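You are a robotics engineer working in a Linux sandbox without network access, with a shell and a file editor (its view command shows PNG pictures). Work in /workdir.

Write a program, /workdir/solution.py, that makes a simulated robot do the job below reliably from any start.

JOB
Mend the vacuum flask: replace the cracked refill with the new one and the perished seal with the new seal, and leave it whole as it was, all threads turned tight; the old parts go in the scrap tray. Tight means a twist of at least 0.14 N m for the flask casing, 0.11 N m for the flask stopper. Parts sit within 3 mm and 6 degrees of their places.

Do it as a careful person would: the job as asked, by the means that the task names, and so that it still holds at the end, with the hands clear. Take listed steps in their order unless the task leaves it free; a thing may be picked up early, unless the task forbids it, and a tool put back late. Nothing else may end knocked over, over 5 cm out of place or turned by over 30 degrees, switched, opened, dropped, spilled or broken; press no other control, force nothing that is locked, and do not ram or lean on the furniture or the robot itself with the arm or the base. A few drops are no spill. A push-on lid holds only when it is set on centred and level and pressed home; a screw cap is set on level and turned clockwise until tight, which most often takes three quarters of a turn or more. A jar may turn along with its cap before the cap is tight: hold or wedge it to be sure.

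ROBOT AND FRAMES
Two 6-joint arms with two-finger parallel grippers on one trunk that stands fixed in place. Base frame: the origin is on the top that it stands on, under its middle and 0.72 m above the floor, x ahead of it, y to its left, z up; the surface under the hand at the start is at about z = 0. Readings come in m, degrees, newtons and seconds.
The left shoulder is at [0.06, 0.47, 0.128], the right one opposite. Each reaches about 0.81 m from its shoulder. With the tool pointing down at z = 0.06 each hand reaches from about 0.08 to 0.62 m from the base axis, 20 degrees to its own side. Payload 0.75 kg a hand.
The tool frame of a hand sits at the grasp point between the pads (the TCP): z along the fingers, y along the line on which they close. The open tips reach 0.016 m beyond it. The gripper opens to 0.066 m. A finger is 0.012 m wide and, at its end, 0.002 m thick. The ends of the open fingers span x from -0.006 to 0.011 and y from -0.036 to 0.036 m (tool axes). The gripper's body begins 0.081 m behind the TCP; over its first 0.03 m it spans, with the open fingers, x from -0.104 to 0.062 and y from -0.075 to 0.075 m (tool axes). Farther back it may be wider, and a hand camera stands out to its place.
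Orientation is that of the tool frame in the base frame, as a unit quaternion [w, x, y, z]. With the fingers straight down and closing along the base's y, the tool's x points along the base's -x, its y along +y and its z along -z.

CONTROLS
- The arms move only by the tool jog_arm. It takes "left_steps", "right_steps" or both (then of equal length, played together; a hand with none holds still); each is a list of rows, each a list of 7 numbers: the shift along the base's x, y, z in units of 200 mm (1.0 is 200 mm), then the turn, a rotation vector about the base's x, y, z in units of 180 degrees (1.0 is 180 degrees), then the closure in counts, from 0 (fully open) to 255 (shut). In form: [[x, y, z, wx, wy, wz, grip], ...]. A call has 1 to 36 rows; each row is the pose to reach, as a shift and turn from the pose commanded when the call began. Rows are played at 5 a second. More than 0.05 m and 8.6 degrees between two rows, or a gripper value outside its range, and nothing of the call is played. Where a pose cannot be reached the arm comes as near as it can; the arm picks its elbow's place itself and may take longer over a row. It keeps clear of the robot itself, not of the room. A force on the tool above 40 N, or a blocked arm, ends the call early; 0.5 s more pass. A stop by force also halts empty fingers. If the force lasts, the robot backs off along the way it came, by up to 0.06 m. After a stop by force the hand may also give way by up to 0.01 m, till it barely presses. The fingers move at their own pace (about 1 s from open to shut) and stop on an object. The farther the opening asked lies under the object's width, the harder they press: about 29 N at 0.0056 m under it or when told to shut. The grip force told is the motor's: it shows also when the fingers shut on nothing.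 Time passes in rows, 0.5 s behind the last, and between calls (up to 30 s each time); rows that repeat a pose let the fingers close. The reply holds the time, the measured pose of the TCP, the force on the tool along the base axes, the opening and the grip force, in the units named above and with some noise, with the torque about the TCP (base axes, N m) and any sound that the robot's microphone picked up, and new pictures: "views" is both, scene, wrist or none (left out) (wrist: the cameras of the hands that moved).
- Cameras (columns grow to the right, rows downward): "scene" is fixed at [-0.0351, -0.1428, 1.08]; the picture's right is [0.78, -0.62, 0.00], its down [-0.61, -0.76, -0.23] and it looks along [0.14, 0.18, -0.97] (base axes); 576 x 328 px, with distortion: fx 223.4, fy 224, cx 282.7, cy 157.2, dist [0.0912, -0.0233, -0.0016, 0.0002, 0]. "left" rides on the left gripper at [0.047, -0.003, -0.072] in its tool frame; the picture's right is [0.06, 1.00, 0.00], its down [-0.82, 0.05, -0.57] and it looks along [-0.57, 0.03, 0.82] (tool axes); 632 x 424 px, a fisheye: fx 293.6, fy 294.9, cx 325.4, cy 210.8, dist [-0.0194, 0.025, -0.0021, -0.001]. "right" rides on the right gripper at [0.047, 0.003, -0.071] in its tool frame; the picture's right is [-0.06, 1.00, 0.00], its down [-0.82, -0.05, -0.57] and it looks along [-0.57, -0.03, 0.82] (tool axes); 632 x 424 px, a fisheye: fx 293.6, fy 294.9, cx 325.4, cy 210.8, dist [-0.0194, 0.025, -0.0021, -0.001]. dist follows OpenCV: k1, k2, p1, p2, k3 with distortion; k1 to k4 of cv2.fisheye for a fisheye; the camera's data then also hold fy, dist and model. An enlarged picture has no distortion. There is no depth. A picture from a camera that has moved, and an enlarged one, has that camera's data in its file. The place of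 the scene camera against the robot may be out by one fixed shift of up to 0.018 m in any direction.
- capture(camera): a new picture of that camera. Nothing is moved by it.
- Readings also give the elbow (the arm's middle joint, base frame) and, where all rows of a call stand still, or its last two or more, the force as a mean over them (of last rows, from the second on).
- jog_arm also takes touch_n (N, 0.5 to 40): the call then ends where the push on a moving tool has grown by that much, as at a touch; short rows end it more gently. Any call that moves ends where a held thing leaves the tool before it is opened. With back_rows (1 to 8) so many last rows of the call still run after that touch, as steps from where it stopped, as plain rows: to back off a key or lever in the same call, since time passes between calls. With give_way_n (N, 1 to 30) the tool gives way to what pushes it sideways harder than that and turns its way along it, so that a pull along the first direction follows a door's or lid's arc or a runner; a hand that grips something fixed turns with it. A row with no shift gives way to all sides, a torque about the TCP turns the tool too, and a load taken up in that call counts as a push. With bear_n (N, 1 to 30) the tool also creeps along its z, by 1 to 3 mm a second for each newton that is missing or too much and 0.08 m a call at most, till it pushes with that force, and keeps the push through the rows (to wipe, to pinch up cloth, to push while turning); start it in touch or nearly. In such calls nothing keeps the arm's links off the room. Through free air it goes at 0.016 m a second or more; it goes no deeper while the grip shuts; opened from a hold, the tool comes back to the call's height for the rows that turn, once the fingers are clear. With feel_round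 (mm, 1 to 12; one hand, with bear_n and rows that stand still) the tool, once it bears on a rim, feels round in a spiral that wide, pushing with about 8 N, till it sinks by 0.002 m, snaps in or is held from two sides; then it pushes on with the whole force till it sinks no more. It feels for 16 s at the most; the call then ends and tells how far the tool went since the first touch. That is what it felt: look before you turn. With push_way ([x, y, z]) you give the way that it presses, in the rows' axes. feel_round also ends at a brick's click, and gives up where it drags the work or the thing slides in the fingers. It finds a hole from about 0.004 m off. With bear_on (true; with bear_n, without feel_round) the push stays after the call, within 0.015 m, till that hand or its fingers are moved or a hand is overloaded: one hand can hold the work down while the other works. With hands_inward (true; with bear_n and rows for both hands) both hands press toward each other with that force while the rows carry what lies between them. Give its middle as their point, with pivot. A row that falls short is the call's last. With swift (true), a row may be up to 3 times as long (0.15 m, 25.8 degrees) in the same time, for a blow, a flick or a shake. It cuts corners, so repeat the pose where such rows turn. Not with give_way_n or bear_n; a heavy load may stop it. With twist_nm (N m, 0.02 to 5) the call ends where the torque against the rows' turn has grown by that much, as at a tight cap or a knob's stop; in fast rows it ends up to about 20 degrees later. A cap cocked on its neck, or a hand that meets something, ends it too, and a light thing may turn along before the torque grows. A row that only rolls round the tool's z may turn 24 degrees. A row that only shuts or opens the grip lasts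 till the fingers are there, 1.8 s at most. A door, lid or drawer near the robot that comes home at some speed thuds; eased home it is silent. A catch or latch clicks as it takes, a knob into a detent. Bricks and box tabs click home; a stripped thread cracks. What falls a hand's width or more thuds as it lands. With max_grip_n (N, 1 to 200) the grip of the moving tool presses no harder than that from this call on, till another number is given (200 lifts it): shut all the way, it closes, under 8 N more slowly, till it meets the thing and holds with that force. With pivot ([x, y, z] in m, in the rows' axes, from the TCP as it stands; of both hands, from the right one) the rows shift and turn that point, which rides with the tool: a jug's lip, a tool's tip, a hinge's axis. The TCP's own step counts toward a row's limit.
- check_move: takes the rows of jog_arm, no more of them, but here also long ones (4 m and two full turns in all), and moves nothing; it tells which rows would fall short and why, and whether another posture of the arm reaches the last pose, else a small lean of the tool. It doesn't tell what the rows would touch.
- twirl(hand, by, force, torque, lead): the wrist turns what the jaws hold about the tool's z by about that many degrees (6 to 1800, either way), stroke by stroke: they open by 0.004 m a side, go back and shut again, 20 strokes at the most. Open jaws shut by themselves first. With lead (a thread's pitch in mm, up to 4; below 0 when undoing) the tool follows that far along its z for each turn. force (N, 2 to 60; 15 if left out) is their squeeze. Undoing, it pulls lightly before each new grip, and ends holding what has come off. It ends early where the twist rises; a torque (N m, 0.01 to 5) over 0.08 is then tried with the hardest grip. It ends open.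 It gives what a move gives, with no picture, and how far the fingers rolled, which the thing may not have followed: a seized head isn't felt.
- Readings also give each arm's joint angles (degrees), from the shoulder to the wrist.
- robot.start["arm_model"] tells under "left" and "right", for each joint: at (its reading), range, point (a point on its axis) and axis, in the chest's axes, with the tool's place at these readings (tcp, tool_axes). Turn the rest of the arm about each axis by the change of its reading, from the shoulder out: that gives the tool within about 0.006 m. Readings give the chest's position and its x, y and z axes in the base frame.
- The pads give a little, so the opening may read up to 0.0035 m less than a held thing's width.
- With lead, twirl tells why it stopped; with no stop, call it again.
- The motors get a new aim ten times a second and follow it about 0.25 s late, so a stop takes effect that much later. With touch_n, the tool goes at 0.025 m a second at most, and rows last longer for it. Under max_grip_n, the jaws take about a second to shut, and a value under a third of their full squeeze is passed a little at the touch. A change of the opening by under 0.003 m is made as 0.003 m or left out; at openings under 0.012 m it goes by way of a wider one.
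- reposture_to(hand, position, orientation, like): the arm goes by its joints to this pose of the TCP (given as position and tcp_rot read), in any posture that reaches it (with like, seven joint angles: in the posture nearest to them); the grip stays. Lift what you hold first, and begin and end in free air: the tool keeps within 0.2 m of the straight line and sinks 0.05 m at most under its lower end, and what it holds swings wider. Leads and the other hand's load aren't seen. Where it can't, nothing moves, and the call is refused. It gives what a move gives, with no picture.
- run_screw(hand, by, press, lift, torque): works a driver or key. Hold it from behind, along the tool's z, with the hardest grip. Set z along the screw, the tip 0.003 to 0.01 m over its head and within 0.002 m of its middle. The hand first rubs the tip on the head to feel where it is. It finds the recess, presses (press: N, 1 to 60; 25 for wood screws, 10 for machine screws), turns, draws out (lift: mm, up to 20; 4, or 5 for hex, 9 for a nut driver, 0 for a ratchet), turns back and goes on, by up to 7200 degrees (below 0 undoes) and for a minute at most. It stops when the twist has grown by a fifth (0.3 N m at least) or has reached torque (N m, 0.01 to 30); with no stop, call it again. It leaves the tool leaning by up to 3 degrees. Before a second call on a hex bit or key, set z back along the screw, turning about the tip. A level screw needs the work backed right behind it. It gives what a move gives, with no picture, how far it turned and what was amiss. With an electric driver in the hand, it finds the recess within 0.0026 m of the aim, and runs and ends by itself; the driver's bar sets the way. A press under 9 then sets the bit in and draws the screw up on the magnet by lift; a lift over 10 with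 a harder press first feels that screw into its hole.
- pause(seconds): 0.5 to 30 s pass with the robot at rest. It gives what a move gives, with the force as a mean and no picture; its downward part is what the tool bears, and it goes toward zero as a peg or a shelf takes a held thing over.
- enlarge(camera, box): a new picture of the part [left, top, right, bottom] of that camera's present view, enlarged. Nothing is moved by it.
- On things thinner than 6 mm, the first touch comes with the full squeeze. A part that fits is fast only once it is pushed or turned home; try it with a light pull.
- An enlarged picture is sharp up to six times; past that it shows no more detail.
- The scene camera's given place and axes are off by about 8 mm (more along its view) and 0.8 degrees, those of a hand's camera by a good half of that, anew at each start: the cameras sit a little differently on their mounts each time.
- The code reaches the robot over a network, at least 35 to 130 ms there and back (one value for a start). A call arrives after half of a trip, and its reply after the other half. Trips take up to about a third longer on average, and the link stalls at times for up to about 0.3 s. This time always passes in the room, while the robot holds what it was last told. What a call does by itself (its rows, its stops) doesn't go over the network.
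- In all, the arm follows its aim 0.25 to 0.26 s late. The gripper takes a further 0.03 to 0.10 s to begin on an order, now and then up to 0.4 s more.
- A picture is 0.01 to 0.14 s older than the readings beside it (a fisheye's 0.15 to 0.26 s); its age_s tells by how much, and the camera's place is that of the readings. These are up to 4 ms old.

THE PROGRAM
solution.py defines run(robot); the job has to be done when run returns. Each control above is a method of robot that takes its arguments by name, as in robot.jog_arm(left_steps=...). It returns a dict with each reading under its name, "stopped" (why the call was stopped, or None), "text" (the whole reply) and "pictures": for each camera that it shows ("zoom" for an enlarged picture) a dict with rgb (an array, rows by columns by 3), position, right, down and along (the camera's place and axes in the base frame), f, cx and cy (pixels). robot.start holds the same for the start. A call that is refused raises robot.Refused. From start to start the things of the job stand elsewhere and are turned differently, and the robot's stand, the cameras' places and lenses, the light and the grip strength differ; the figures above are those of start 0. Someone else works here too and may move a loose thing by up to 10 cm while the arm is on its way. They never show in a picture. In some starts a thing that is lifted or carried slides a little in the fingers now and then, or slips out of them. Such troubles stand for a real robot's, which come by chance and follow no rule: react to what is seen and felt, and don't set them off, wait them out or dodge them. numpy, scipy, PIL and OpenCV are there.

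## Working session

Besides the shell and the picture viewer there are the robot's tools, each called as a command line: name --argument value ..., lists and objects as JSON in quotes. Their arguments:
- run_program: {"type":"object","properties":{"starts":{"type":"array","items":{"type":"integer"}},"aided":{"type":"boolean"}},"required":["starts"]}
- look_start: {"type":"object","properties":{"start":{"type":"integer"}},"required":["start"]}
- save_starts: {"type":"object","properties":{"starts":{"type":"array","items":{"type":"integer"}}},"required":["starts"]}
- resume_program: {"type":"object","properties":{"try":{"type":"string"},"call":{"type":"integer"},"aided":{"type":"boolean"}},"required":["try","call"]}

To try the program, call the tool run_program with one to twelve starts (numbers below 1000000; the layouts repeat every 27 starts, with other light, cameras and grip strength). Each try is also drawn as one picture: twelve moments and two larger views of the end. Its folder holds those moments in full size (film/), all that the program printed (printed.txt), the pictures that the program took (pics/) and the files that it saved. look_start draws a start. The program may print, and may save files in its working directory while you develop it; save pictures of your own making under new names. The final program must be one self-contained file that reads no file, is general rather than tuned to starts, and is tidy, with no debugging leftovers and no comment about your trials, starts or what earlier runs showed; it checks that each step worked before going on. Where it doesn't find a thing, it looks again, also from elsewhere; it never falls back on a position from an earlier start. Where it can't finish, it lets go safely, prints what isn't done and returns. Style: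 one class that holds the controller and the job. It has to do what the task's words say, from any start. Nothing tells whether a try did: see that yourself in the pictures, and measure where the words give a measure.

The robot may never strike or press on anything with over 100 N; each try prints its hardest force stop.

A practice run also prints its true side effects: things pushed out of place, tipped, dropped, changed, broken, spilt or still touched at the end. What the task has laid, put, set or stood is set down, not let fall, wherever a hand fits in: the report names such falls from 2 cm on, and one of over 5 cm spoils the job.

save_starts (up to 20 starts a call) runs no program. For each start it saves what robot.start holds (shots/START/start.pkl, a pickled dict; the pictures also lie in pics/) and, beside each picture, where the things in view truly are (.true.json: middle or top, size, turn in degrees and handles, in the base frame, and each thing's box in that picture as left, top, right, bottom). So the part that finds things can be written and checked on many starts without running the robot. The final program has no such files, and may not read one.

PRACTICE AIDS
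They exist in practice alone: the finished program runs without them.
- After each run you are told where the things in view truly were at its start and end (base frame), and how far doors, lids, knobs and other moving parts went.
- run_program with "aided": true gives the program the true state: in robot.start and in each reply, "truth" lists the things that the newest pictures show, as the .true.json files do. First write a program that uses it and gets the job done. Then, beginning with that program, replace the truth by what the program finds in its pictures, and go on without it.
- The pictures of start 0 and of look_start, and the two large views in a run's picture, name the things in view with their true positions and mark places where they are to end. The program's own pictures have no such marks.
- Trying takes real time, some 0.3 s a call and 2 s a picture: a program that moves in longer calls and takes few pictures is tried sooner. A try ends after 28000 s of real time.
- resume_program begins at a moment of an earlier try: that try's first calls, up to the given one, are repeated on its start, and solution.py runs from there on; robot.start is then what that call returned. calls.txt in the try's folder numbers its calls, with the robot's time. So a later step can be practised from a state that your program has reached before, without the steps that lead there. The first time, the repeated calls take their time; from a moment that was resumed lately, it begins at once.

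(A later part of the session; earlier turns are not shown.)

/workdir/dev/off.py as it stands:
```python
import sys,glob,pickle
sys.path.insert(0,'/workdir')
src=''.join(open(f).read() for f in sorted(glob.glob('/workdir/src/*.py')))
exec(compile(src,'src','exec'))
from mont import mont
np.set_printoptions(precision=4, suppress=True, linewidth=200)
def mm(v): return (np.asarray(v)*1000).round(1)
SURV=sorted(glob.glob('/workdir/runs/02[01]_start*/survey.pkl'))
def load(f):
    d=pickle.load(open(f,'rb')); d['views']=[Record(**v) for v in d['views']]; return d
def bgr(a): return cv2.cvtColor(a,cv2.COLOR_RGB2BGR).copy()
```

```bash
cd /workdir; sed -n 301,580p src/e_ctrl.py
```

```text
            except self.robot.Refused:
                continue
            self.require(not reply["stopped"], reply["stopped"])
            return count
        raise RuntimeError(f"the {hand.side} arm finds no way to turn its wrist over")

    # ---- Looking ----

    def close_up(self, hand, points, margin=0.012):
        """An enlarged picture round these points."""
        self.call("pause", seconds=0.5)
        lens = self.fresh_view(hand, hand.lens)
        pixels = project(lens, (points[:, None] + margin * np.vstack([np.eye(3), -np.eye(3)])).reshape(-1, 3))
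        size = np.array(lens.rgb.shape[1::-1])
        box = np.r_[np.clip(pixels.min(0), 0, size - 40), np.clip(pixels.max(0), 40, size)]
        picture = self.call("enlarge", camera=hand.side, box=[int(edge) for edge in box])["pictures"]["zoom"]
        return self.fresh_view(hand, picture)

    def find_own_fingers(self, hand):
        """Learns how the camera sits on the hand."""
        view = make_view(self.call("enlarge", camera=hand.side, box=[130, 60, 520, 320])["pictures"]["zoom"])
        view.eye, view.axes = CAMERA_AT[hand.side], CAMERA_AXES[hand.side]
        tips, share = find_fingertips(view, self.opening(hand))
        if share > 0.5:
            hand.tips_seen = (tips - view.eye) @ view.axes
        return share > 0.5

    def put(self, thing, place, spread=0.005):
        """Notes that a thing now stands at about this place."""
        thing.place[:], thing.standing = place, True
        self.doubt[thing.slots] = self.doubt[:, thing.slots] = 0
        self.doubt[thing.slots, thing.slots] = np.array([spread, spread, 0.0003]) ** 2

    def inspect(self, view, thing):
        """Fits an upright thing to a view; if it is there, its place and the arm's errors are corrected by that."""
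        hand, top = view.hand, thing.place + UP * thing.shape.height
        self.place_view(view)
        moved, hand.last_look = np.abs(view.joints - hand.last_look).max(), view.joints
        self.doubt[hand.slots, hand.slots] += ERROR_DRIFT ** 2 * min(1.0, 0.05 + moved)
        effect = np.zeros((6, len(self.belief)))
        effect[:3, thing.slots] = np.eye(3)
        for slot, change in zip(hand.slots, 1e-4 * np.eye(12)):
            eye, axes = self.camera(hand, view.joints, hand.errors + change)
            turn = turn_between(view.axes, axes)
            effect[:, slot] = -1e4 * np.r_[eye - view.eye + np.cross(turn, top - view.eye), turn]
        expected = effect @ self.doubt @ effect.T
        found = match(view, thing.shape, thing.place, UP, expected + loosely(0.001, 0.3))
        self.debug_fit(view, thing, found)
        if found.share < 0.6:
            return False
        miss = np.r_[found.top - top, np.cross(UP, found.axis)[:2]]
        weight = np.linalg.inv((expected + found.doubt * (1 + (4 * (1 - found.share)) ** 4))[:5, :5])
        surprise = miss @ weight @ miss
        self.debug_surprise(surprise)
        if surprise > 25:
            return False
        gain = self.doubt @ effect[:5].T @ weight
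        self.belief += gain @ miss
        self.doubt -= gain @ effect[:5] @ self.doubt
        self.doubt = (self.doubt + self.doubt.T) / 2
        return True

    def shows(self, view, thing):
        """How much of a thing's outline lies free in a view."""
        points = outline(Record(**{**vars(view), "screens": []}), thing.shape, thing.place, UP)[0]
        ends = thing.place + np.outer([0, thing.shape.height], UP)
        if len(points) < 20 or not in_sight(Record(**{**vars(view), "screens": []}), ends).all():
            return 0.0
        rays = points[:, None] + (view.eye - points)[:, None] * np.linspace(0.02, 0.9, 30)[:, None]
        return float((in_sight(view, points) & (self.room_at(rays, [thing], False).min(1) > 0)).mean())

    def study(self, thing, views):
        """Inspects a thing in those views that show it well; tells in how many it was found."""
        good = [view for view in views if self.shows(view, thing) > 0.7]
        count = sum(self.inspect(view, thing) for view in sorted(good, key=lambda view: unit(view.eye - thing.place)[2]))
        for view in views:
            self.place_view(view)
        return count

    def possible_places(self, thing):
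        """The cells of the map where a thing may have got to."""
        points = map_points(0.01)
        reach = np.min([apart(points, shoulder) for shoulder in SHOULDER.values()], 0)
        allowed = (self.room_at(points) > 0.5 * thing.shape.radius) & (ring_mean(self.bare, 0.035, 0.06) > 0.4)
        if thing is self.old_refill or thing is self.old_seal:
            allowed |= gap_to_tray(self.tray, points) < 0
        return allowed & (reach > 0.11) & (reach < 0.6)

    def ground(self, place):
        """The point of the table, or of the tray's floor, under a place."""
        return np.r_[place[:2], TRAY_FLOOR if self.tray is not None and gap_to_tray(self.tray, place) < 0 else 0.0]

    def locate(self, thing, views):
        """Searches the views for a standing thing: of the likeliest places it takes the one that most views confirm."""
        thing.standing = False
        before, best = (self.belief.copy(), self.doubt.copy()), (0, None, None)
        for place, merit in peaks(likeness(views, thing.shape) * self.possible_places(thing), 3):
            self.debug_peak(thing, place, merit)
            if merit > 0.06:
                self.put(thing, self.ground(place), 0.004 if self.flask.standing else 0.02)
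                tried = merit * self.study(thing, views), self.belief.copy(), self.doubt.copy()
                best = tried if tried[0] > best[0] else best
                self.belief[:], self.doubt[:] = before
        thing.standing = best[0] > 0
        if thing.standing:
            self.belief[:], self.doubt[:] = best[1:]
        for view in views:
            self.place_view(view)
        return thing.standing

    def locate_fallen(self, thing, views):
        """Searches the views for a long part that lies on its side."""
        shape, bearings, fits = thing.shape, np.arange(0, 180, 6), []
        tones = sum(merged(views, name, shape.radius) for name in ("warm", "not table")) / 2
        merits = rectangles(tones, (shape.height, 2 * shape.radius), bearings)
        for place, merit in peaks(merits.max(0) * self.possible_places(thing), 4):
            middle, along = self.ground(place) + shape.radius * UP, toward(on_map(bearings[merits.argmax(0)], place))
            self.debug_peak(thing, place, merit)
            for view in sorted(views, key=lambda view: np.linalg.norm(view.eye - middle))[:4 if merit > 0.2 else 0]:
                if in_sight(view, middle + np.outer([-0.5, 0, 0.5], along * shape.height)).all():
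                    fits += [match_fallen(view, shape, middle, axis) for axis in (along, -along)]
        fits = [fit for fit in fits if fit.share > 0.55]
        self.debug_fallen(thing, fits)
        if fits:
            thing.lying = max(fits, key=lambda fit: fit.share)
            thing.place[:] = self.ground(thing.lying.middle)
        return bool(fits)

    def map_bare_table(self):
        bare = sum(from_above(view, "table", 0.0)[0] > 0.5 for view in self.overviews) > 0
        patches = cv2.connectedComponents((ring_mean(bare, 0, 0.012) > 0.9).astype(np.uint8))[1]
        self.bare = ring_mean(patches == 1 + np.bincount(patches.ravel(), minlength=2)[1:].argmax(), 0, 0.012) > 0.02

    def behind_flask(self):
        """The cells of the map that the overviews would show, were the flask not in the way."""
        hidden, shown = np.zeros((2,) + MAP_SHAPE, bool)
        points = map_points()
        for view in self.overviews if self.flask.standing else ():
            rays = points + (view.eye - points) * np.linspace(0, FLASK.height / view.eye[2], 8)[:, None, None, None]
            seen, blocked = from_above(view, "table", 0.0)[1], apart(rays, self.flask.place).min(0) < FLASK.radius + 0.015
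            hidden, shown = hidden | seen & blocked, shown | seen & ~blocked
        return hidden & ~shown

    def map_table(self):
        """Maps where the table has been seen bare; whatever else stands on it is kept clear of."""
        self.map_bare_table()
        bare = self.bare
        table = np.zeros(MAP_SHAPE, np.uint8)
        cv2.fillConvexPoly(table, cv2.convexHull(cv2.findNonZero(bare.astype(np.uint8))), 1)
        self.off_table = MAP_CELL * cv2.distanceTransform(table, cv2.DIST_L2, 5)
        self.tray = self.clutter = None
        self.tray = find_tray(self.overviews, self.off_table > 0.05)
        points = map_points()
        known = (self.room_at(points) < 0.02) | self.behind_flask()
        for shoulder in SHOULDER.values():
            known |= (np.abs(points - shoulder + [0.04, 0, 0])[..., :2] < [0.16, 0.125]).all(-1)
        unknown = (self.off_table > 0) & ~bare & ~known
        unknown = ring_mean(ring_mean(unknown, 0, 0.032) > 0.97, 0, 0.045) * unknown > 0.01
        self.clutter = MAP_CELL * cv2.distanceTransform((~unknown).astype(np.uint8), cv2.DIST_L2, 5)

    def take_stock(self):
        """Finds everything in the overviews taken so far."""
        middle = grid(np.arange(0, 0.25, 0.01), np.arange(-0.35, 0.35, 0.01)).reshape(-1, 3)
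        for hand in self.hands:
            views = [view for view in self.overviews if view.hand is hand]
            for view in views:
                view.table_colour = usual_colour(views, middle)
        self.map_bare_table()
        self.locate(self.flask, self.overviews)
        self.map_table()
        self.locate(self.seal, self.overviews)
        self.locate(self.refill, self.overviews)

    def measure(self, hand, thing):
        """Looks closely at a standing thing; true if it is where it is expected, and its place is then exact."""
        ends = thing.place + np.outer([0, thing.shape.height], UP)
        view = self.close_up(hand, ends, thing.shape.radius + 0.01)
        if self.inspect(view, thing):
            return True
        before = self.belief.copy(), self.doubt.copy()
        self.put(thing, thing.place, 0.008)
        self.doubt[hand.slots, hand.slots] += (0.4 * ERROR_SIZE) ** 2
        if self.inspect(view, thing):
            return True
        self.belief[:], self.doubt[:] = before
        return False

    def sight_load(self, viewer, carrier, length):
        """Looks at the lower end of a held part to learn how it sits in the fingers; returns the fit, if there is one."""
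        load, (base, axis) = carrier.load, self.load_pose(carrier)
        view = self.close_up(viewer, base + np.outer([-0.008, length], axis), load.shape.radius + 0.008)
        if viewer is carrier:
            view.screens.pop()
        for spread in (0.002, 0.006):
            found = match(view, load.shape, *self.load_pose(carrier), loosely(spread, 700 * spread))
            self.debug_load(view, carrier, found)
            if found.share > 0.65:
                self.hold(carrier, load.thing, found.base, found.axis, square=viewer is carrier)
                return found
        return None

    def sight_slid_load(self, hand):
        """Tries all the ways that a long part may have slid down between the pads and swung about them."""
        view, load, (point, axes) = self.overview(hand), hand.load, self.pose(hand)
        view.screens.pop()
        image, fits = smoothed(view.rgb, 3.0), []
        swings = axes @ about(1, np.radians(np.arange(-96, 97, 4)))
        for slide in np.arange(0, load.shape.height + load.base @ load.axis + 0.005, 0.005):
            poses = [(point + swing @ (load.base - slide * load.axis), swing @ load.axis) for swing in swings]
            pose = max(poses, key=lambda pose: outline_contrast(view, image, load.shape, *pose, 7))
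            fits.append(match(view, load.shape, *pose, loosely(0.002, 2)))
        fits.append(match(view, load.shape, *self.load_pose(hand), loosely(0.001, 1)))
        found = max(fits, key=lambda fit: fit.share + fit.rim_share)
        self.debug_slid(view, hand, found, fits)
        if found.share > 0.55 and found.share + found.rim_share > fits[-1].share + fits[-1].rim_share + 0.2:
            print(f"The {load.thing.name} has slid in the fingers.")
            self.hold(hand, load.thing, found.base, found.axis, square=True)

    def casing_height(self):
        """How high over the base of the held foot the holder's camera shows the red of the casing to begin."""
        view = self.close_up(self.holder, self.held_foot() + np.outer([0.01, 0.05], UP), 0.035)
        base, heights = self.held_foot(), np.arange(0.012, 0.05, 0.0001)
        wall = base + CASING.radius * toward(bearing_of(view.eye - base) + np.arange(-30, 31, 3))[:, None] + np.outer(heights, UP)
        red, green, _ = np.moveaxis(sample(view.rgb.astype(np.float32), project(view, wall)), -1, 0)
        redness = np.median(red - green, 0)
        return heights[np.cumsum(max(0.4 * redness.max(), 8) - redness).argmax()]

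    def casing_middle(self):
        """Where the worker, with its fingers round the casing on the foot, sees its axis at the height of the grip."""
        base = self.flask.place + 0.027 * UP
        view = self.close_up(self.worker, base + np.outer([0, CASING.grip], UP), CASING.radius + 0.008)
        found = match(view, CASING, base, UP, loosely(0.003, 1.5))
        self.debug_middle(view, found)
        base, axis = (found.base, found.axis) if found.share > 0.6 else (base, UP)
        return base + axis * (FLASK.grip - base[2])

    def overview(self, hand):
        """A whole picture, with the colour that the table has in it once that has been mapped."""
        self.call("pause", seconds=0.5)
        view = self.fresh_view(hand, self.call("capture", camera=hand.side)["pictures"][hand.side])
        if self.bare is not None:
            points = map_points()[self.bare][::7]
            points = points[in_sight(view, points)]
            nearest = points[np.argsort(apart(points, view.eye))[:1500]]
            view.table_colour = usual_colour([view], nearest) if len(nearest) else self.overviews[0].table_colour
        return view

    def survey(self, hand, stations):
        """Takes a picture from each station that the hand is free to go to."""
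        mirror, views = 1 if hand.side == "left" else -1, []
        for x, y, bearing, dip in stations:
            pose = np.array([x, y * mirror, SAFE_HEIGHT]), attitude(bearing * mirror, dip)
            if self.clearance(hand, self.solve(hand, *pose), load=hand.load) > 0.01:
                self.travel(hand, *pose)
                views.append(self.overview(hand))
        return views

    def search(self, hand, thing):
        """Looks for a thing that is not where it was: from round its last place, then from farther off."""
        print(f"Looking for the {thing.name}.")
        self.rise(hand, thing.shape.height + 0.04)
        thing.standing, thing.lying, views = False, None, []
        bearings = bearing_of(thing.place - SHOULDER[hand.side]) + np.arange(-120, 121, 15)
        points, axes = thing.place * [1, 1, 0] + SAFE_HEIGHT * UP - 0.1 * toward(bearings), attitude(bearings)
        risks = self.risk(hand, points, axes) + 0.001 * np.abs(bearings - bearings.mean())
        while len(views) < 3 and risks.min() < 1:
            best = risks.argmin()
            self.travel(hand, points[best], axes[best])
            views.append(self.overview(hand))
            risks[np.abs(bearings - bearings[best]) < 50] = np.inf
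        for stations in ([], STATIONS, MORE_STATIONS):
            views += self.survey(hand, stations)
            if views and (self.locate(thing, views) or thing.shape.height > 0.1 and self.locate_fallen(thing, views)):
                return
        raise RuntimeError(f"the {thing.name} can't be found")
```

```bash
cd /workdir; sed -n 1,310p src/g_skills.py
```

```text
    # ---- Handling ----

    def hold(self, hand, thing, base, axis=UP, shape=None, square=False):
        """Notes that the hand carries a part whose base is there; the pads square up one that hangs between them."""
        shape, (point, axes) = shape or thing.shape, self.pose(hand)
        base, axis = (base - point) @ axes, axis @ axes
        if square and not shape.aside.any():
            base, axis = base * [1, 0, 1], unit(axis * [1, 0, 1])
        end = min(shape.radius, shape.height / 2)
        middles = base + np.outer(np.linspace(end, shape.height - end, 5), axis) + PINCH
        hand.load = Record(thing=thing, shape=shape, base=base, axis=axis,
                           balls=np.column_stack([middles, [shape.radius] * 5]))

    def check_load(self, hand):
        """Makes sure that the load is still there, and sees whether it has slid or swung in the fingers."""
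        shape = hand.load.shape
        self.require(self.feels(hand, shape), f"the {hand.load.thing.name} has slipped from the fingers")
        found = self.sight_load(hand, hand, shape.grip)
        if shape.height > 0.1 and not (found and found.rim_share > 0.62):
            self.sight_slid_load(hand)

    @staticmethod
    def load_dip(hand):
        """How far the fingers dip when the load is upright."""
        dip = np.degrees(np.arctan2(-hand.load.axis[2], -hand.load.axis[0]))
        return 90 if abs(dip - 90) < 12 else dip

    def feels(self, hand, shape):
        """Whether the fingers are shut on something as wide as this part."""
        return hand.closure == SHUT and shape.widths[0] < self.opening(hand) < shape.widths[1]

    def carries(self, hand, thing):
        return hand.load is not None and hand.load.thing is thing

    def held_foot(self):
        return self.load_pose(self.holder)[0]

    def upright(self, hand, base, axes):
        """The hand's pose, in about this attitude, that has the load upright with its base at a place."""
        axes = turned(np.cross(axes @ hand.load.axis, UP)) @ axes
        return base - axes @ hand.load.base, axes

    def at_work(self, roll=0):
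        """The worker's attitude over the work spot, clear of the holder."""
        return attitude(self.work.bearing + 180 + roll)

    def park(self, hand):
        mirror = 1 if hand.side == "left" else -1
        point = np.array([0.22, 0.4 * mirror, SAFE_HEIGHT])
        if np.linalg.norm(self.pose(hand)[0] - point) > 0.02:
            self.travel(hand, point, attitude(-90 * mirror))

    def find(self, hand, thing, axes=None, dips=ANY_DIP):
        """Brings the hand over a standing thing and measures its place; one that is not there is searched for."""
        for _ in range(3):
            if thing.standing:
                facing = self.plan_pick(hand, thing, dips).axes if axes is None else axes
                self.travel(hand, self.way_in(thing, facing)[0], facing)
                if self.measure(hand, thing):
                    return
            self.search(hand, thing)
            if thing.lying:
                self.pick_fallen(hand, thing)
                self.put_aside(hand)
        raise RuntimeError(f"the {thing.name} can't be made out")

    def reach_round(self, hand, thing, axes):
        """Takes the open fingers from over a thing that was just found down to where they grip it."""
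        self.travel(hand, self.way_in(thing, axes)[0], axes)
        self.settle(hand, self.way_in(thing, axes)[1], axes, 0.0015)
        self.require(self.measure(hand, thing), f"the {thing.name} is no longer in its place")
        self.grip(hand, thing.shape.gape)
        self.settle(hand, self.way_in(thing, axes)[1], axes)
        self.go_straight(hand, self.way_in(thing, axes)[2], axes, step=0.01 if thing.shape.aside.any() else 0.02)

    def lift(self, hand, thing, base, axis=UP):
        """Shuts the fingers on a thing whose base is there and lifts it a little."""
        self.grip(hand, 0, thing.shape.squeeze)
        self.require(self.feels(hand, thing.shape), f"the fingers missed the {thing.name}")
        self.hold(hand, thing, base, axis, square=True)
        thing.standing, thing.lying = False, None
        self.rise(hand, self.pose(hand)[0][2] + 0.02)

    def pick(self, hand, thing, dips=(90,)):
        """Takes a standing thing that was just found."""
        plan = self.plan_pick(hand, thing, dips)
        self.require(plan.risk < 6, f"there is no room to take the {thing.name}")
        self.reach_round(hand, thing, plan.axes)
        self.lift(hand, thing, thing.place)

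    def pick_fallen(self, hand, thing):
        """Takes a part that lies on its side, with the fingers leaning toward its base so that it can be stood up."""
        shape, found = thing.shape, thing.lying
        alongs, dips = np.array([(grip - shape.height / 2, dip) for grip in (shape.grip, 0.085) for dip in (120, 110, 100, 90)]).T
        grips = found.middle + np.outer(alongs, found.axis) - 0.007 * UP
        risks = self.risk(hand, grips, attitude(bearing_of(found.axis), dips)) + 0.01 * (120 - dips) - 10 * alongs
        best = risks.argmin()
        self.require(risks[best] < 12, f"there is no room to take the fallen {thing.name}")
        self.travel(hand, grips[best] + 0.1 * UP, attitude(bearing_of(found.axis), dips[best]))
        for height in (shape.radius + 0.02, 0):
            view = self.close_up(hand, found.middle + np.outer([-0.5, 0.5], found.axis * shape.height), shape.radius + 0.015)
            found = match_fallen(view, shape, found.middle, found.axis)
            self.debug_fallen(thing, [found])
            self.require(found.share > 0.4, f"the fallen {thing.name} is no longer in its place")
            grip, axes = found.middle + found.axis * alongs[best] - 0.007 * UP, attitude(bearing_of(found.axis), dips[best])
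            self.settle(hand, grip + (shape.radius + 0.02) * UP, axes)
            self.go_straight(hand, grip + height * UP, axes)
        self.lift(hand, thing, found.middle - found.axis * shape.height / 2, found.axis)
        self.rise(hand, 0.1)

    def lift_off(self, hand):
        """Takes a load that is over the flask straight up till it is seen to be clear of it."""
        for _ in range(5):
            base = self.load_pose(hand)[0]
            short = self.flask.shape.height + 0.024 - base[2]
            if not self.flask.standing or apart(base, self.flask.place) > 0.03 or short < 0.008:
                return
            self.go_straight(hand, *self.upright(hand, self.flask.place + UP * (base[2] + short), self.pose(hand)[1]), 0.004)
            self.check_load(hand)

    def withdraw(self, hand, height):
        """Takes open fingers up to a height; from round a wide part they first step aside, so as not to brush it."""
        point, axes = self.pose(hand)
        if any(thing.standing and thing.shape.stand_back and apart(point, thing.place) < 0.012
               and point[2] < thing.shape.height for thing in self.things):
            self.go_straight(hand, point + 0.024 * np.cross(UP, axes[:, 1]) + 0.008 * UP, axes, 0.004, 0.03)
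        self.rise(hand, height)

    def let_go(self, hand, width=None):
        """Opens the fingers and takes them up clear of the load."""
        load, (base, axis) = hand.load, self.load_pose(hand)
        self.grip(hand, width or load.shape.gape)
        hand.load = None
        self.withdraw(hand, base[2] + load.shape.height * max(axis[2], 0) + 0.025 + 0.05 * np.hypot(*axis[:2]))
        self.grip(hand, WIDEST)

    def bring(self, hand, base, axes):
        """Carries the load till it hangs upright with its base at a place, and checks it there."""
        self.travel(hand, *self.upright(hand, base, axes))
        self.check_load(hand)
        self.require(self.load_pose(hand)[1][2] > 0.98, f"the {hand.load.thing.name} has swung in the fingers")

    def set_down(self, hand, plan):
        """Carries the load to the planned spot and stands it there."""
        thing = hand.load.thing
        self.bring(hand, plan.spot + 0.025 * UP, plan.axes)
        for force in (4, 10):
            bears = self.push_down(hand, *self.upright(hand, plan.spot - 0.008 * UP, plan.axes), force)
            if self.load_pose(hand)[0][2] < 0.008:
                break
        self.require(bears and self.feels(hand, hand.load.shape), f"the {thing.name} didn't meet the table")
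        self.put(thing, self.load_pose(hand)[0] * [1, 1, 0], 0.003)
        self.let_go(hand)

    def put_aside(self, hand, good=0.0):
        """Stands the load where it is out of the way and easily taken again."""
        self.lift_off(hand)
        self.set_down(hand, self.choose_spot(hand, hand.load.thing, self.load_pose(hand)[0] * [1, 1, 0], self.load_dip(hand),
                                             lambda: sum(self.waiting_risks(self.work).values()), good))

    def make_room(self, *things):
        """The worker moves those of the waiting parts that stand in the way of the work, or are hard to take."""
        hand = self.worker
        for thing in things:
            if not thing.standing:
                self.find(hand, thing)
            if self.waiting_risks(self.work)[thing.name] > self.moving_risk(thing):
                self.find(hand, thing)
                self.pick(hand, thing, ANY_DIP)
                self.put_aside(hand)

    def fetch(self, thing):
        """The worker takes a waiting part from straight above; one that stands or sits badly for that is moved first."""
        hand = self.worker
        if self.carries(hand, thing) and (self.load_dip(hand) != 90 or hand.load.base[2] > thing.shape.grip + 0.015):
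            self.put_aside(hand)
        if not self.carries(hand, thing):
            self.find(hand, thing)
            if self.plan_pick(hand, thing).risk > self.plan_pick(hand, thing, ANY_DIP).risk + 2 * MOVING_RISK:
                self.pick(hand, thing, ANY_DIP)
                self.put_aside(hand)
                self.find(hand, thing)
            self.pick(hand, thing)

    def take_from_side(self, hold, thing):
        """The holder looks at what stands on the work spot, comes in level and grips a part of it."""
        hand, flask, way = self.holder, self.flask, toward(self.work.bearing)
        axes = attitude(self.work.bearing, hold.dip)
        if self.carries(hand, thing):
            return
        self.back_out()
        self.travel(hand, flask.place + UP * (hold.height + 0.035) - 0.075 * way, axes)
        self.require(self.measure(hand, flask), "the flask is no longer in its place")
        self.settle(hand, flask.place + UP * (hold.height + 0.006) - 0.045 * way, axes, 0.0015)
        self.require(self.measure(hand, flask), "the flask is no longer in its place")
        self.go_straight(hand, flask.place + UP * hold.height + hold.past * way, axes)
        self.grip(hand, 0, hold.shape.squeeze)
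        self.require(self.feels(hand, hold.shape), f"the holder missed the {thing.name}")
        self.lean_down(hand)
        if flask.shape is FOOT:
            self.measure(hand, flask)
        self.hold(hand, thing, flask.place + UP * hold.base, shape=hold.shape)
        self.work.rest = self.joints(hand)

    def back_out(self):
        """If the holder is at the flask, it opens and leaves the way it came."""
        hand = self.holder
        point, axes = self.pose(hand)
        if apart(point, self.flask.place) < 0.04 and point[2] < 0.16:
            self.grip(hand, WIDEST)
            hand.load = None
            self.go_straight(hand, point - 0.065 * toward(self.work.bearing) + 0.025 * UP, axes, 0.004, 0.03)

    def swing_back(self, way):
        """With the worker's fingers open round the casing, the holder rights the foot and the worker swings back."""
        hand, flask = self.worker, self.flask
        self.grip(hand, WIDEST)
        if apart(self.pose(hand)[0], flask.place) > 0.012 or self.pose(hand)[0][2] > FLASK.grip + 0.025:
            self.put(self.casing, flask.place + UP * (CASING_SEAT + self.casing_height() - self.work.closed), 0.002)
            self.casing.standing = False
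            self.reach_round(hand, self.casing, self.at_work())
        if np.linalg.norm(self.pose(self.holder, self.work.rest)[0] - self.pose(self.holder)[0]) > 0.0025:
            self.glide(self.holder, *self.pose(self.holder, self.work.rest))
            self.lean_down(self.holder)
        self.settle(hand, self.casing_middle(), self.at_work(-way * STROKE / 2), 0.0015)

    def stroke(self, way, **options):
        """One turn of the worker's wrist on the casing: way 1 undoes it, -1 does it up; true if a twist ended it."""
        self.swing_back(way)
        twisted = self.roll(self.worker, way * STROKE, **options)
        self.require(self.feels(self.worker, CASING) and self.feels(self.holder, FOOT), "a hand has lost the flask")
        return twisted

    def nip_up(self):
        """Turns the casing on in small steps; true once it stands against its stop."""
        hand, twists = self.worker, [0.0]
        self.swing_back(-1)
        while len(twists) < 32 and (len(twists) < 10 or max(twists[-3:]) > TIGHT):
            self.roll(hand, -2 if twists[-1] < HOME_TWIST else 0)
            twists.append(self.reading[hand.side + "_wrist_torque"][2])
            if np.mean(twists[-2:]) > HOME_TWIST - 0.02 or sum(twist > 1.6 * TIGHT for twist in twists) > 14:
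                self.debug_twists(twists)
                self.roll(hand, 2)
                print(f"The casing is tight at {twists[-1]:.2f} N m.")
                return True
        self.debug_twists(twists)
        return False

    def lower_on_foot(self, seat, axes):
        """Lowers the worker's load from just over the held foot to its seat, steered by the holder's camera."""
        hand, name = self.worker, self.worker.load.thing.name
        for offset in (0, 0.001, -0.001, 0.002, -0.002):
            miss = offset * toward(self.work.bearing)
            for height in (0.052, 0.044):
                self.settle(hand, *self.upright(hand, self.held_foot() + miss + UP * height, axes))
                self.require(self.sight_load(self.holder, hand, 0.045), f"the {name} can't be seen over the foot")
            self.push_down(hand, *self.upright(hand, self.held_foot() + miss + UP * (seat - 0.004), axes), force=6)
            if self.load_pose(hand)[0][2] - self.held_foot()[2] < seat + 0.0025:
                return
            self.rise(hand, self.pose(hand)[0][2] + 0.012)
        raise RuntimeError(f"the {name} doesn't go home on the foot")

    def press_top(self, width, force, roll=0):
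        """Presses on top of the flask with the fingertips; tells how much higher than it should it stands then."""
        hand, top, axes = self.worker, self.flask.place + UP * self.flask.shape.height, self.at_work(roll)
        self.grip(hand, width)
        self.settle(hand, top + 0.01 * UP, axes)
        self.push_down(hand, top - 0.006 * UP, axes, force)
        proud = self.pose(hand)[0][2] - top[2]
        self.rise(hand, top[2] + max(proud, 0) + HOVER)
        self.grip(hand, WIDEST)
        return proud

    def place_tray(self, views, least, most):
        """Finds the tray in these views; its new place counts if that is between so far from the old one."""
        found = find_tray([self.place_view(view) for view in views], apart(map_points(), self.tray.place) < most)
        if found.merit > 0.12 and apart(found.place, self.tray.place) >= least:
            found.bearing += 180 * round((self.tray.bearing - found.bearing) / 180)
            self.tray = found

    def lay_in_tray(self, aside, turn, dip):
        """The holder lays its load on the floor of the tray."""
        hand, load = self.holder, self.holder.load
        plan = self.plan_tray(aside, turn, dip)
        axis = plan.axes @ load.axis
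        middle = plan.spot + UP * (load.shape.height / 2 * abs(axis[2]) + load.shape.radius * np.hypot(*axis[:2]))
        point = middle - axis * load.shape.height / 2 - plan.axes @ load.base
        self.travel(hand, point + 0.05 * UP, plan.axes)
        self.settle(hand, point + 0.035 * UP, plan.axes, 0.002)
        for force in (4, 10):
            bears = self.push_down(hand, point - 0.012 * UP, plan.axes, force, 0.004)
            laid = bears and self.pose(hand)[0][2] < point[2] + 0.012
            if laid:
                break
        self.require(self.feels(hand, load.shape), f"the {load.thing.name} has slipped from the fingers")
        if laid:
            self.let_go(hand, min(load.shape.gape, 2 * load.shape.radius + 0.012))
            load.thing.place[:] = plan.spot
        else:
            self.rise(hand, point[2] + 0.06)
            self.check_load(hand)
        self.place_tray(self.survey(hand, STATIONS[:4]), 0.035, 0.15)
        self.require(laid and gap_to_tray(self.tray, plan.spot) < -0.01, f"the {load.thing.name} is not in the tray")

    # ---- The job ----

    def look_around(self):
        for hand in self.hands:
            self.rise(hand, SAFE_HEIGHT - 0.02)
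```

```bash
cd /workdir; sed -n 311,612p src/g_skills.py
```

```text
            self.find_own_fingers(hand)
            self.park(hand)
        for stations in (STATIONS, MORE_STATIONS):
            for hand in self.hands:
                self.overviews += self.survey(hand, stations)
                self.park(hand)
            self.take_stock()
            missing = [thing.name for thing in (self.flask, self.refill, self.seal) if not thing.standing]
            missing += ["scrap tray"] * int(self.tray.merit < 0.1)
            if not missing:
                break
        self.require(not missing, "not found: " + ", ".join(missing))
        self.holder, self.worker = sorted(self.hands, key=lambda hand: self.reach_of(hand, self.tray.place))

    def grip_flask(self):
        """Stands the flask where both hands can work on it, and the spare parts out of their way, and takes hold of it."""
        hand, flask = self.worker, self.flask
        if hand.load:
            self.put_aside(hand)
        for thing in [part for part in (self.refill, self.seal) if not part.standing] + [flask]:
            self.find(hand, thing)
        self.work = self.choose_work_spot()
        if apart(self.work.spot, flask.place) > 0.005:
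            self.pick(hand, flask, ANY_DIP)
            flask.place[:] = self.work.spot
            self.set_down(hand, Record(**vars(self.plan_pick(hand, flask, [self.load_dip(hand)])), spot=self.work.spot))
        self.make_room(self.refill, self.seal)
        self.find(hand, flask, self.at_work())
        self.require(apart(flask.place, self.work.spot) < 0.015, "the flask is not on the work spot")
        self.take_from_side(FOOT_HOLD, flask)
        self.work.closed = self.casing_height()

    def pull_casing(self):
        """Tries whether a light pull lifts the casing from the foot; the worker then carries it."""
        hand, flask = self.worker, self.flask
        if not self.feels(hand, CASING):
            self.swing_back(0)
            self.grip(hand, 0)
        self.nudge(hand, UP * 0.02, step=0.004)
        if self.casing_height() < self.work.closed + 0.01:
            self.nudge(hand, -UP * 0.02, step=0.004)
            return False
        self.hold(hand, self.casing, self.pose(hand)[0] - UP * (FLASK.grip - THREAD_START), square=True)
        flask.shape = SEALED
        self.put(flask, flask.place, 0.003)
        self.lean_down(self.holder)
        return True

    def unscrew_casing(self):
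        """Turns the casing off stroke by stroke, till it can be lifted."""
        for _ in range(24):
            loose = self.casing_height() > self.work.closed + 0.004
            if loose and self.pull_casing():
                return
            self.stroke(1, twist_nm=0.35 if loose else 2.0)
        raise RuntimeError("the casing doesn't come off")

    def park_casing(self):
        hand = self.worker
        if self.flask.shape is FLASK:
            self.unscrew_casing()
        if self.carries(hand, self.casing):
            self.put_aside(hand, sum(self.waiting_risks(self.work).values()))
        else:
            self.make_room(self.casing)

    def pull_old_seal(self):
        """The holder keeps the old refill down while the worker pulls the seal off its neck."""
        hand, flask, axes = self.worker, self.flask, self.at_work()
        if flask.shape is SEALED:
            self.find(hand, flask, axes)
            self.take_from_side(REFILL_HOLD, self.old_refill)
            self.reach_round(hand, flask, axes)
            self.grip(hand, 0)
            self.require(self.feels(hand, OLD_SEAL), "the fingers missed the perished seal")
            point, (held, held_axes) = self.pose(hand)[0], self.pose(self.holder)
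            for _ in range(14):
                self.glide(self.holder, held - 0.002 * UP, held_axes)
                self.glide(hand, point + 0.007 * UP, axes)
                pulled = (self.pose(hand)[0] - point - self.pose(self.holder)[0] + held)[2]
                if pulled > 0.0045:
                    break
            self.settle(self.holder, held, held_axes, 0.002)
            self.require(pulled > 0.0045, "the perished seal doesn't come off")
            self.hold(hand, self.old_seal, flask.place + UP * SEAL_SEAT + self.pose(hand)[0] - point)
            flask.shape = UNSEALED
        if hand.load:
            self.pass_on(self.old_seal, ANY_DIP, 2 * MOVING_RISK)
        self.place_tray([view for view in self.overviews if view.hand is self.holder], 0, 0.03)
        self.work.side = min((1, -1), key=lambda side: self.plan_tray(0.02 * side, 0, 100).risk
                             + self.plan_tray(-0.037 * side, 90, 90).risk)

    def pass_on(self, thing, dips, at_most=np.inf):
        """The worker stands its load where the holder can take it at one of these dips, or at so much risk elsewhere."""
        hand = self.worker
        self.lift_off(hand)
        self.set_down(hand, self.choose_spot(hand, thing, self.flask.place, self.load_dip(hand),
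                                             lambda: min(self.plan_pick(self.holder, thing, dips, others=[]).risk, at_most)))

    def take_for_scrap(self, thing, dips):
        """Gets an old part into the holder's hand from wherever it is; false if it turns up in the tray."""
        holder, worker = self.holder, self.worker
        if not holder.load and not worker.load:
            nearest = min(self.hands, key=lambda hand: self.reach_of(hand, thing.place))
            if not thing.standing:
                self.search(nearest, thing)
            if gap_to_tray(self.tray, thing.place) < -0.015:
                return False
            if thing.lying:
                self.pick_fallen(nearest, thing)
            elif self.plan_pick(holder, thing, dips, others=[]).risk > 2 * MOVING_RISK:
                self.find(worker, thing)
                self.pick(worker, thing, ANY_DIP)
        if worker.load:
            self.pass_on(thing, dips)
        self.park(worker)
        if not holder.load:
            self.find(holder, thing, dips=dips)
            self.pick(holder, thing, dips)
        return True

    def scrap_old_refill(self):
        hand, flask = self.holder, self.flask
        if flask.shape is UNSEALED:
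            self.take_from_side(REFILL_HOLD, self.old_refill)
            flask.shape = FOOT
        if self.take_for_scrap(self.old_refill, (10, 30)):
            self.lift_off(hand)
            self.lay_in_tray(0.02 * self.work.side, 0, 90 + self.load_dip(hand))

    def scrap_old_seal(self):
        if self.take_for_scrap(self.old_seal, ANY_DIP):
            self.lay_in_tray(-0.037 * self.work.side, 90, self.load_dip(self.holder))

    def fit_new_refill(self):
        hand, flask = self.worker, self.flask
        if not self.carries(self.holder, flask):
            self.find(hand, flask)
            self.park(hand)
            self.take_from_side(FOOT_HOLD, flask)
        if flask.shape is FOOT:
            self.fetch(self.refill)
            self.bring(hand, flask.place + UP * 0.06, self.at_work())
            self.lower_on_foot(SOCKET_FLOOR, self.at_work())
            self.let_go(hand)
            flask.shape = UNSEALED
        self.confirm(self.refill, FOOT)

    def confirm(self, thing, without):
        """The worker makes sure that a part which it has just fitted is there, and measures the flask with it."""
        hand, flask = self.worker, self.flask
        self.put(flask, flask.place, 0.002)
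        self.travel(hand, self.way_in(flask, self.at_work())[0], self.at_work())
        self.require(self.has_on(hand, thing, without), f"the {thing.name} is not on the flask")
        self.require(self.measure(hand, flask), f"the {thing.name} doesn't sit as it should")

    def lower_on_neck(self):
        """Sets the new seal on the refill's neck, which it looks at past the seal."""
        hand, flask, axes = self.worker, self.flask, self.at_work()
        for offset in ([0, 0, 0], [0, 0, 0], [0.0012, 0, 0], [-0.0012, 0, 0], [0, 0.0012, 0], [0, -0.0012, 0]):
            self.lift_off(hand)
            self.bring(hand, flask.place + UP * 0.183, axes)
            self.measure(hand, flask)
            self.go_straight(hand, *self.upright(hand, flask.place + offset + UP * 0.163, axes), step=0.01)
            self.push_down(hand, *self.upright(hand, flask.place + offset + UP * SEAL_SEAT, axes), step=0.002)
            self.check_load(hand)
            base, axis = self.load_pose(hand)
            self.debug_neck(base, axis)
            if base[2] < SEAL_SEAT + 0.0073 and axis[2] > 0.99:
                return
        raise RuntimeError("the new seal doesn't go onto the neck")

    def fit_new_seal(self):
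        hand, flask = self.worker, self.flask
        if flask.shape is UNSEALED:
            self.fetch(self.seal)
            self.lower_on_neck()
            self.let_go(hand)
            flask.shape = SEALED
        self.require(any(self.press_top(0.029, force, roll) < 0.0013 for force, roll in ((17, 0), (27, 30), (27, -30))),
                     "the new seal doesn't go home")
        self.confirm(self.seal, UNSEALED)

    def put_casing_on(self):
        hand, flask, axes = self.worker, self.flask, self.at_work(STROKE / 2)
        if flask.shape is FLASK:
            return
        self.fetch(self.casing)
        self.lift_off(hand)
        self.bring(hand, flask.place + UP * 0.185, axes)
        self.settle(hand, *self.upright(hand, flask.place + UP * 0.178, axes))
        self.require(not self.push_down(hand, *self.upright(hand, flask.place + UP * 0.14, axes), step=0.006),
                     "the casing meets the seal")
        self.go_straight(hand, *self.upright(hand, flask.place + UP * 0.08, axes), 0.002)
        self.check_load(hand)
        self.lower_on_foot(THREAD_START, axes)
        self.nudge(hand, -0.003 * UP)
        self.roll(hand, -STROKE)
        self.put(flask, self.load_pose(hand)[0] * [1, 1, 0], 0.001)
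        flask.shape, hand.load = FLASK, None

    def tighten_casing(self):
        """Turns the casing down till the twist rises, and then in small steps against its stop."""
        self.put_casing_on()
        self.require(any(self.stroke(-1, twist_nm=0.2) and self.nip_up() for _ in range(20)), "the casing doesn't get tight")
        if self.casing_height() > self.work.closed + 0.0018:
            self.unscrew_casing()
            raise RuntimeError("the casing got tight before it was home")

    def finish(self):
        """Checks that the flask stands whole with its cup home, and takes the hands clear."""
        hand, flask = self.worker, self.flask
        self.grip(hand, WIDEST)
        self.withdraw(hand, FLASK.height + HOVER)
        self.put(flask, flask.place, 0.003)
        self.find(hand, flask, self.at_work())
        self.require(self.press_top(0.03, 12) < 0.002, "the cup stands proud")
        self.back_out()
        self.put(flask, flask.place, 0.003)
        self.find(hand, flask, self.at_work())
        for hand in (self.worker, self.holder):
            self.park(hand)

    def has_on(self, hand, thing, without):
        """Looks whether a part is on the flask, or whether that has the given shape without it, and notes which."""
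        flask = self.flask
        view = self.close_up(hand, flask.place + np.outer([0, thing.stage.height + 0.01], UP), 0.04)
        shares = [match(view, shape, flask.place, UP, loosely(0.004, 1.5)).share for shape in (thing.stage, without)]
        self.debug_stage(view, thing, shares)
        flask.shape = without if shares[1] > max(shares[0], 0.55) else thing.stage
        thing.place[:] = flask.place
        return flask.shape is thing.stage

    def recover(self):
        """After a step went wrong: takes empty hands up and clear, and notes what has left the fingers."""
        self.call("pause", seconds=1.0)
        for hand in self.hands:
            if hand.load and self.feels(hand, hand.load.shape):
                continue
            lost, base = (hand.load.thing, self.load_pose(hand)[0]) if hand.load else (None, None)
            hand.load = None
            if hand is self.holder and self.work:
                self.back_out()
            self.grip(hand, WIDEST if self.opening(hand) > 0.03 else 0.022)
            self.withdraw(hand, FLASK.height + 0.03)
            self.grip(hand, WIDEST)
            if lost:
                print(f"The {lost.name} has left the {hand.side} hand.")
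                if lost.stage and apart(base, self.flask.place) < 0.025:
                    self.travel(hand, *self.lookout(hand))
                    self.has_on(hand, lost, self.flask.shape)
                lost.place[:] = base * [1, 1, 0]

    def lookout(self, hand):
        """A pose from which the hand sees the whole flask, even with its casing loose."""
        if hand is self.worker:
            return self.flask.place + 0.25 * UP + 0.03 * toward(self.work.bearing), self.at_work()
        return self.flask.place + 0.14 * UP - 0.09 * toward(self.work.bearing), attitude(self.work.bearing, 45)

    def give_up(self):
        """Sets down what the hands carry and takes them clear."""
        if self.work:
            self.back_out()
        for hand in self.hands:
            if hand.load and not self.attempt(lambda: self.put_aside(hand), 1):
                point, axes = self.pose(hand)
                self.push_down(hand, point * [1, 1, 0], axes, step=0.006)
                self.let_go(hand)
        for hand in self.hands:
            self.park(hand)

    def attempt(self, step, tries=4):
        """Runs a step, and again after recovering if it fails; true once it has worked."""
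        for _ in range(tries):
            try:
                if self.in_trouble:
                    self.recover()
                self.in_trouble = False
                step()
                return True
            except Exception as trouble:
                print(f"{step.__name__}: {trouble}")
                self.debug_trouble()
                self.in_trouble = True
        return False

    def mend(self):
        scrapping = [self.scrap_old_refill, self.scrap_old_seal]
        steps = [self.look_around, self.grip_flask, self.unscrew_casing, self.park_casing, self.pull_old_seal, *scrapping,
                 self.fit_new_refill, self.fit_new_seal, self.put_casing_on, self.tighten_casing, self.finish]
        for step in list(steps):
            if self.attempt(step):
                steps.remove(step)
                continue
            self.attempt(self.give_up, 2)
            # The flask can still be mended with an old part astray.
            if step not in scrapping or self.flask.shape is not FOOT:
                break
        print("Not done: " + ", ".join(step.__name__ for step in steps) if steps else "The flask is mended.")
```

```bash
cd /workdir; cat dev/t_slide.py; echo ----; cat dev/full.py; echo ----; cat dev/m.sh; echo ----; ls dev; echo ----; cat dev/ws.py; echo ---; cat dev/ed.py
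```

```text
def main(s):
    s.load('053_start19','park_casing'); s.n=314; h=s.worker
    for t,ds in ((s.casing,(0.008,0.018,0.035,0.055)),(s.refill,(0.0,0.008,0.018,0.035))):
        for d in ds:
            s.find(h,t); plan=s.plan_pick(h,t); s.reach_round(h,t,plan.axes); s.rise(h,s.pose(h)[0][2]+d); s.settle(h,t.place+UP*(t.shape.grip+d),plan.axes)
            spot=t.place.copy(); s.lift(h,t,t.place+UP*d); s.check_load(h); s.call('capture',camera='scene')
            n='flask casing' if t is s.casing else 'new refill'; T=s.truth[n]
            say(f'[{s.n}] {t.name} slid {d*1000:.0f}: base err',mm(s.load_pose(h)[0]-[*T['centre'][:2],T['foot_top_z'][0]]))
            s.set_down(h,Record(spot=spot,axes=plan.axes))
----
def main(s):
    s.mend()
----
#!/bin/bash
cd /workdir; cat src/*.py dev/dbg.py "$@" > solution.py; python3 -m pyflakes solution.py 2>/dev/null; python3 -c "import ast;ast.parse(open('/workdir/solution.py').read())"
----
bot.py
cal1.py
cal2.py
cal3.py
dbg.py
det.py
e1.py
e10.py
e11.py
e12.py
e13.py
e14.py
e15.py
e2.py
e3.py
e4.py
e5.py
e6.py
e7.py
e8.py
e9.py
ed.py
fit.py
full.py
jt.py
kin.py
lg.py
lib.py
m.sh
m2.sh
mk.sh
o.sh
off.py
pics.sh
plan.py
q.py
rims.py
rz.py
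s6.py
s6b.py
st.py
t.py
t1.py
t_drop.py
t_knock.py
t_knock2.py
t_slid.py
t_slide.py
tc.py
tray2.py
tray3.py
tray4.py
tt.py
ws.py
x1.py
x2.py
x3.py
x4.py
x5.py
x6.py
x7.py
----
from off import *
import glob,sys
def state(run,name='look_around'):
    d=pickle.load(open(glob.glob(f'/workdir/runs/{run}/state_{name}.pkl')[0],'rb'))
    s=FlaskMender.__new__(FlaskMender); vars(s).update(d)
    SH=dict(FLASK=FLASK,CASING=CASING,REFILL=REFILL,NEW_SEAL=NEW_SEAL,OLD_SEAL=OLD_SEAL,SEALED=SEALED,UNSEALED=UNSEALED,FOOT=FOOT)
    for h in s.hands:
        h.errors=s.belief[h.slots[0]:h.slots[-1]+1]
        if h.load: h.load.shape=SH[h.load.shape.key]
    for t in s.things: t.place=s.belief[t.slots[0]:t.slots[-1]+1]; t.shape=SH[t.shape.key]
    s.q={h.side:s.solve(h,np.array([0.22,0.4*(1 if h.side=='left' else -1),SAFE_HEIGHT]),attitude(-90*(1 if h.side=='left' else -1))) for h in s.hands}
    s.joints=lambda h:s.q[h.side]
    return s
def draw(s,marks=()):
    im=np.zeros(MAP_SHAPE+(3,),np.uint8); im[s.off_table>0]=(90,60,40); im[s.bare]=(200,150,100); im[s.clutter==0]=(0,0,200)
    pts=map_points(); im[np.abs(gap_to_tray(s.tray,pts))<0.003]=0; im[apart(pts,SHAFT_FOOT)<POST_RADIUS]=60
    for sh in SHOULDER.values(): im[apart(pts,sh)<0.105]=60
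    for t in s.things:
        if t.standing: im[apart(pts,t.place)<t.shape.radius]=255
    for m in marks: im[np.abs(apart(pts,m)-0.03)<0.002]=(0,255,0)
    return im[::-1,::-1].copy()
if __name__=='__main__':
    ims=[]
    for run in sys.argv[1:]:
        s=state(run); w=s.choose_work_spot(); print(run,mm(w.spot),w.bearing.round(),round(w.risk,2)); ims.append(draw(s,[w.spot]))
        spots=s.free_spots(s.flask); spots=spots[(spots[:,0]>0.08)&(s.reach_of(s.worker, spots) < 0.55) & (s.reach_of(s.holder, spots) < 0.8)]
        offsets=np.arange(-52.5,53,7.5); bearings=bearing_of(spots - SHOULDER[s.holder.side])[:, None] + offsets
        rs=[s.risk(*pose,ignore=s.things,others=[]) for pose in s.poses_at_work(spots[:,None],bearings)]
        tot=rs[0].max(0)+rs[1].max(0)
        for k in np.argsort(tot.min(1))[:4]:
            j=tot[k].argmin(); print('  ',mm(spots[k]),offsets[j],rs[0][:,k,j].round(1),rs[1][:,k,j].round(1))
    cv2.imwrite('/workdir/v/m.png',np.hstack(ims))
def recolour(s,view):
    points = map_points()[s.bare][::7]; points = points[in_sight(view, points)]
    view.table_colour = usual_colour([view], points[np.argsort(apart(points, view.eye))[:1500]])
---
def sub(f,a,b):
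    f='/workdir/src/'+f if '/' not in f else f
    s=open(f).read(); assert s.count(a)==1,(f,s.count(a),a); open(f,'w').write(s.replace(a,b))
def cut(f,start,end,new):
    f='/workdir/src/'+f if '/' not in f else f
    s=open(f).read(); i=s.index(start); j=s.index(end,i+1) if end else len(s); open(f,'w').write(s[:i]+new+s[j:])
A,B,C,D,E,F,G='a_head.py b_parts.py c_geom.py d_map.py e_ctrl.py f_plan.py g_skills.py'.split()
```

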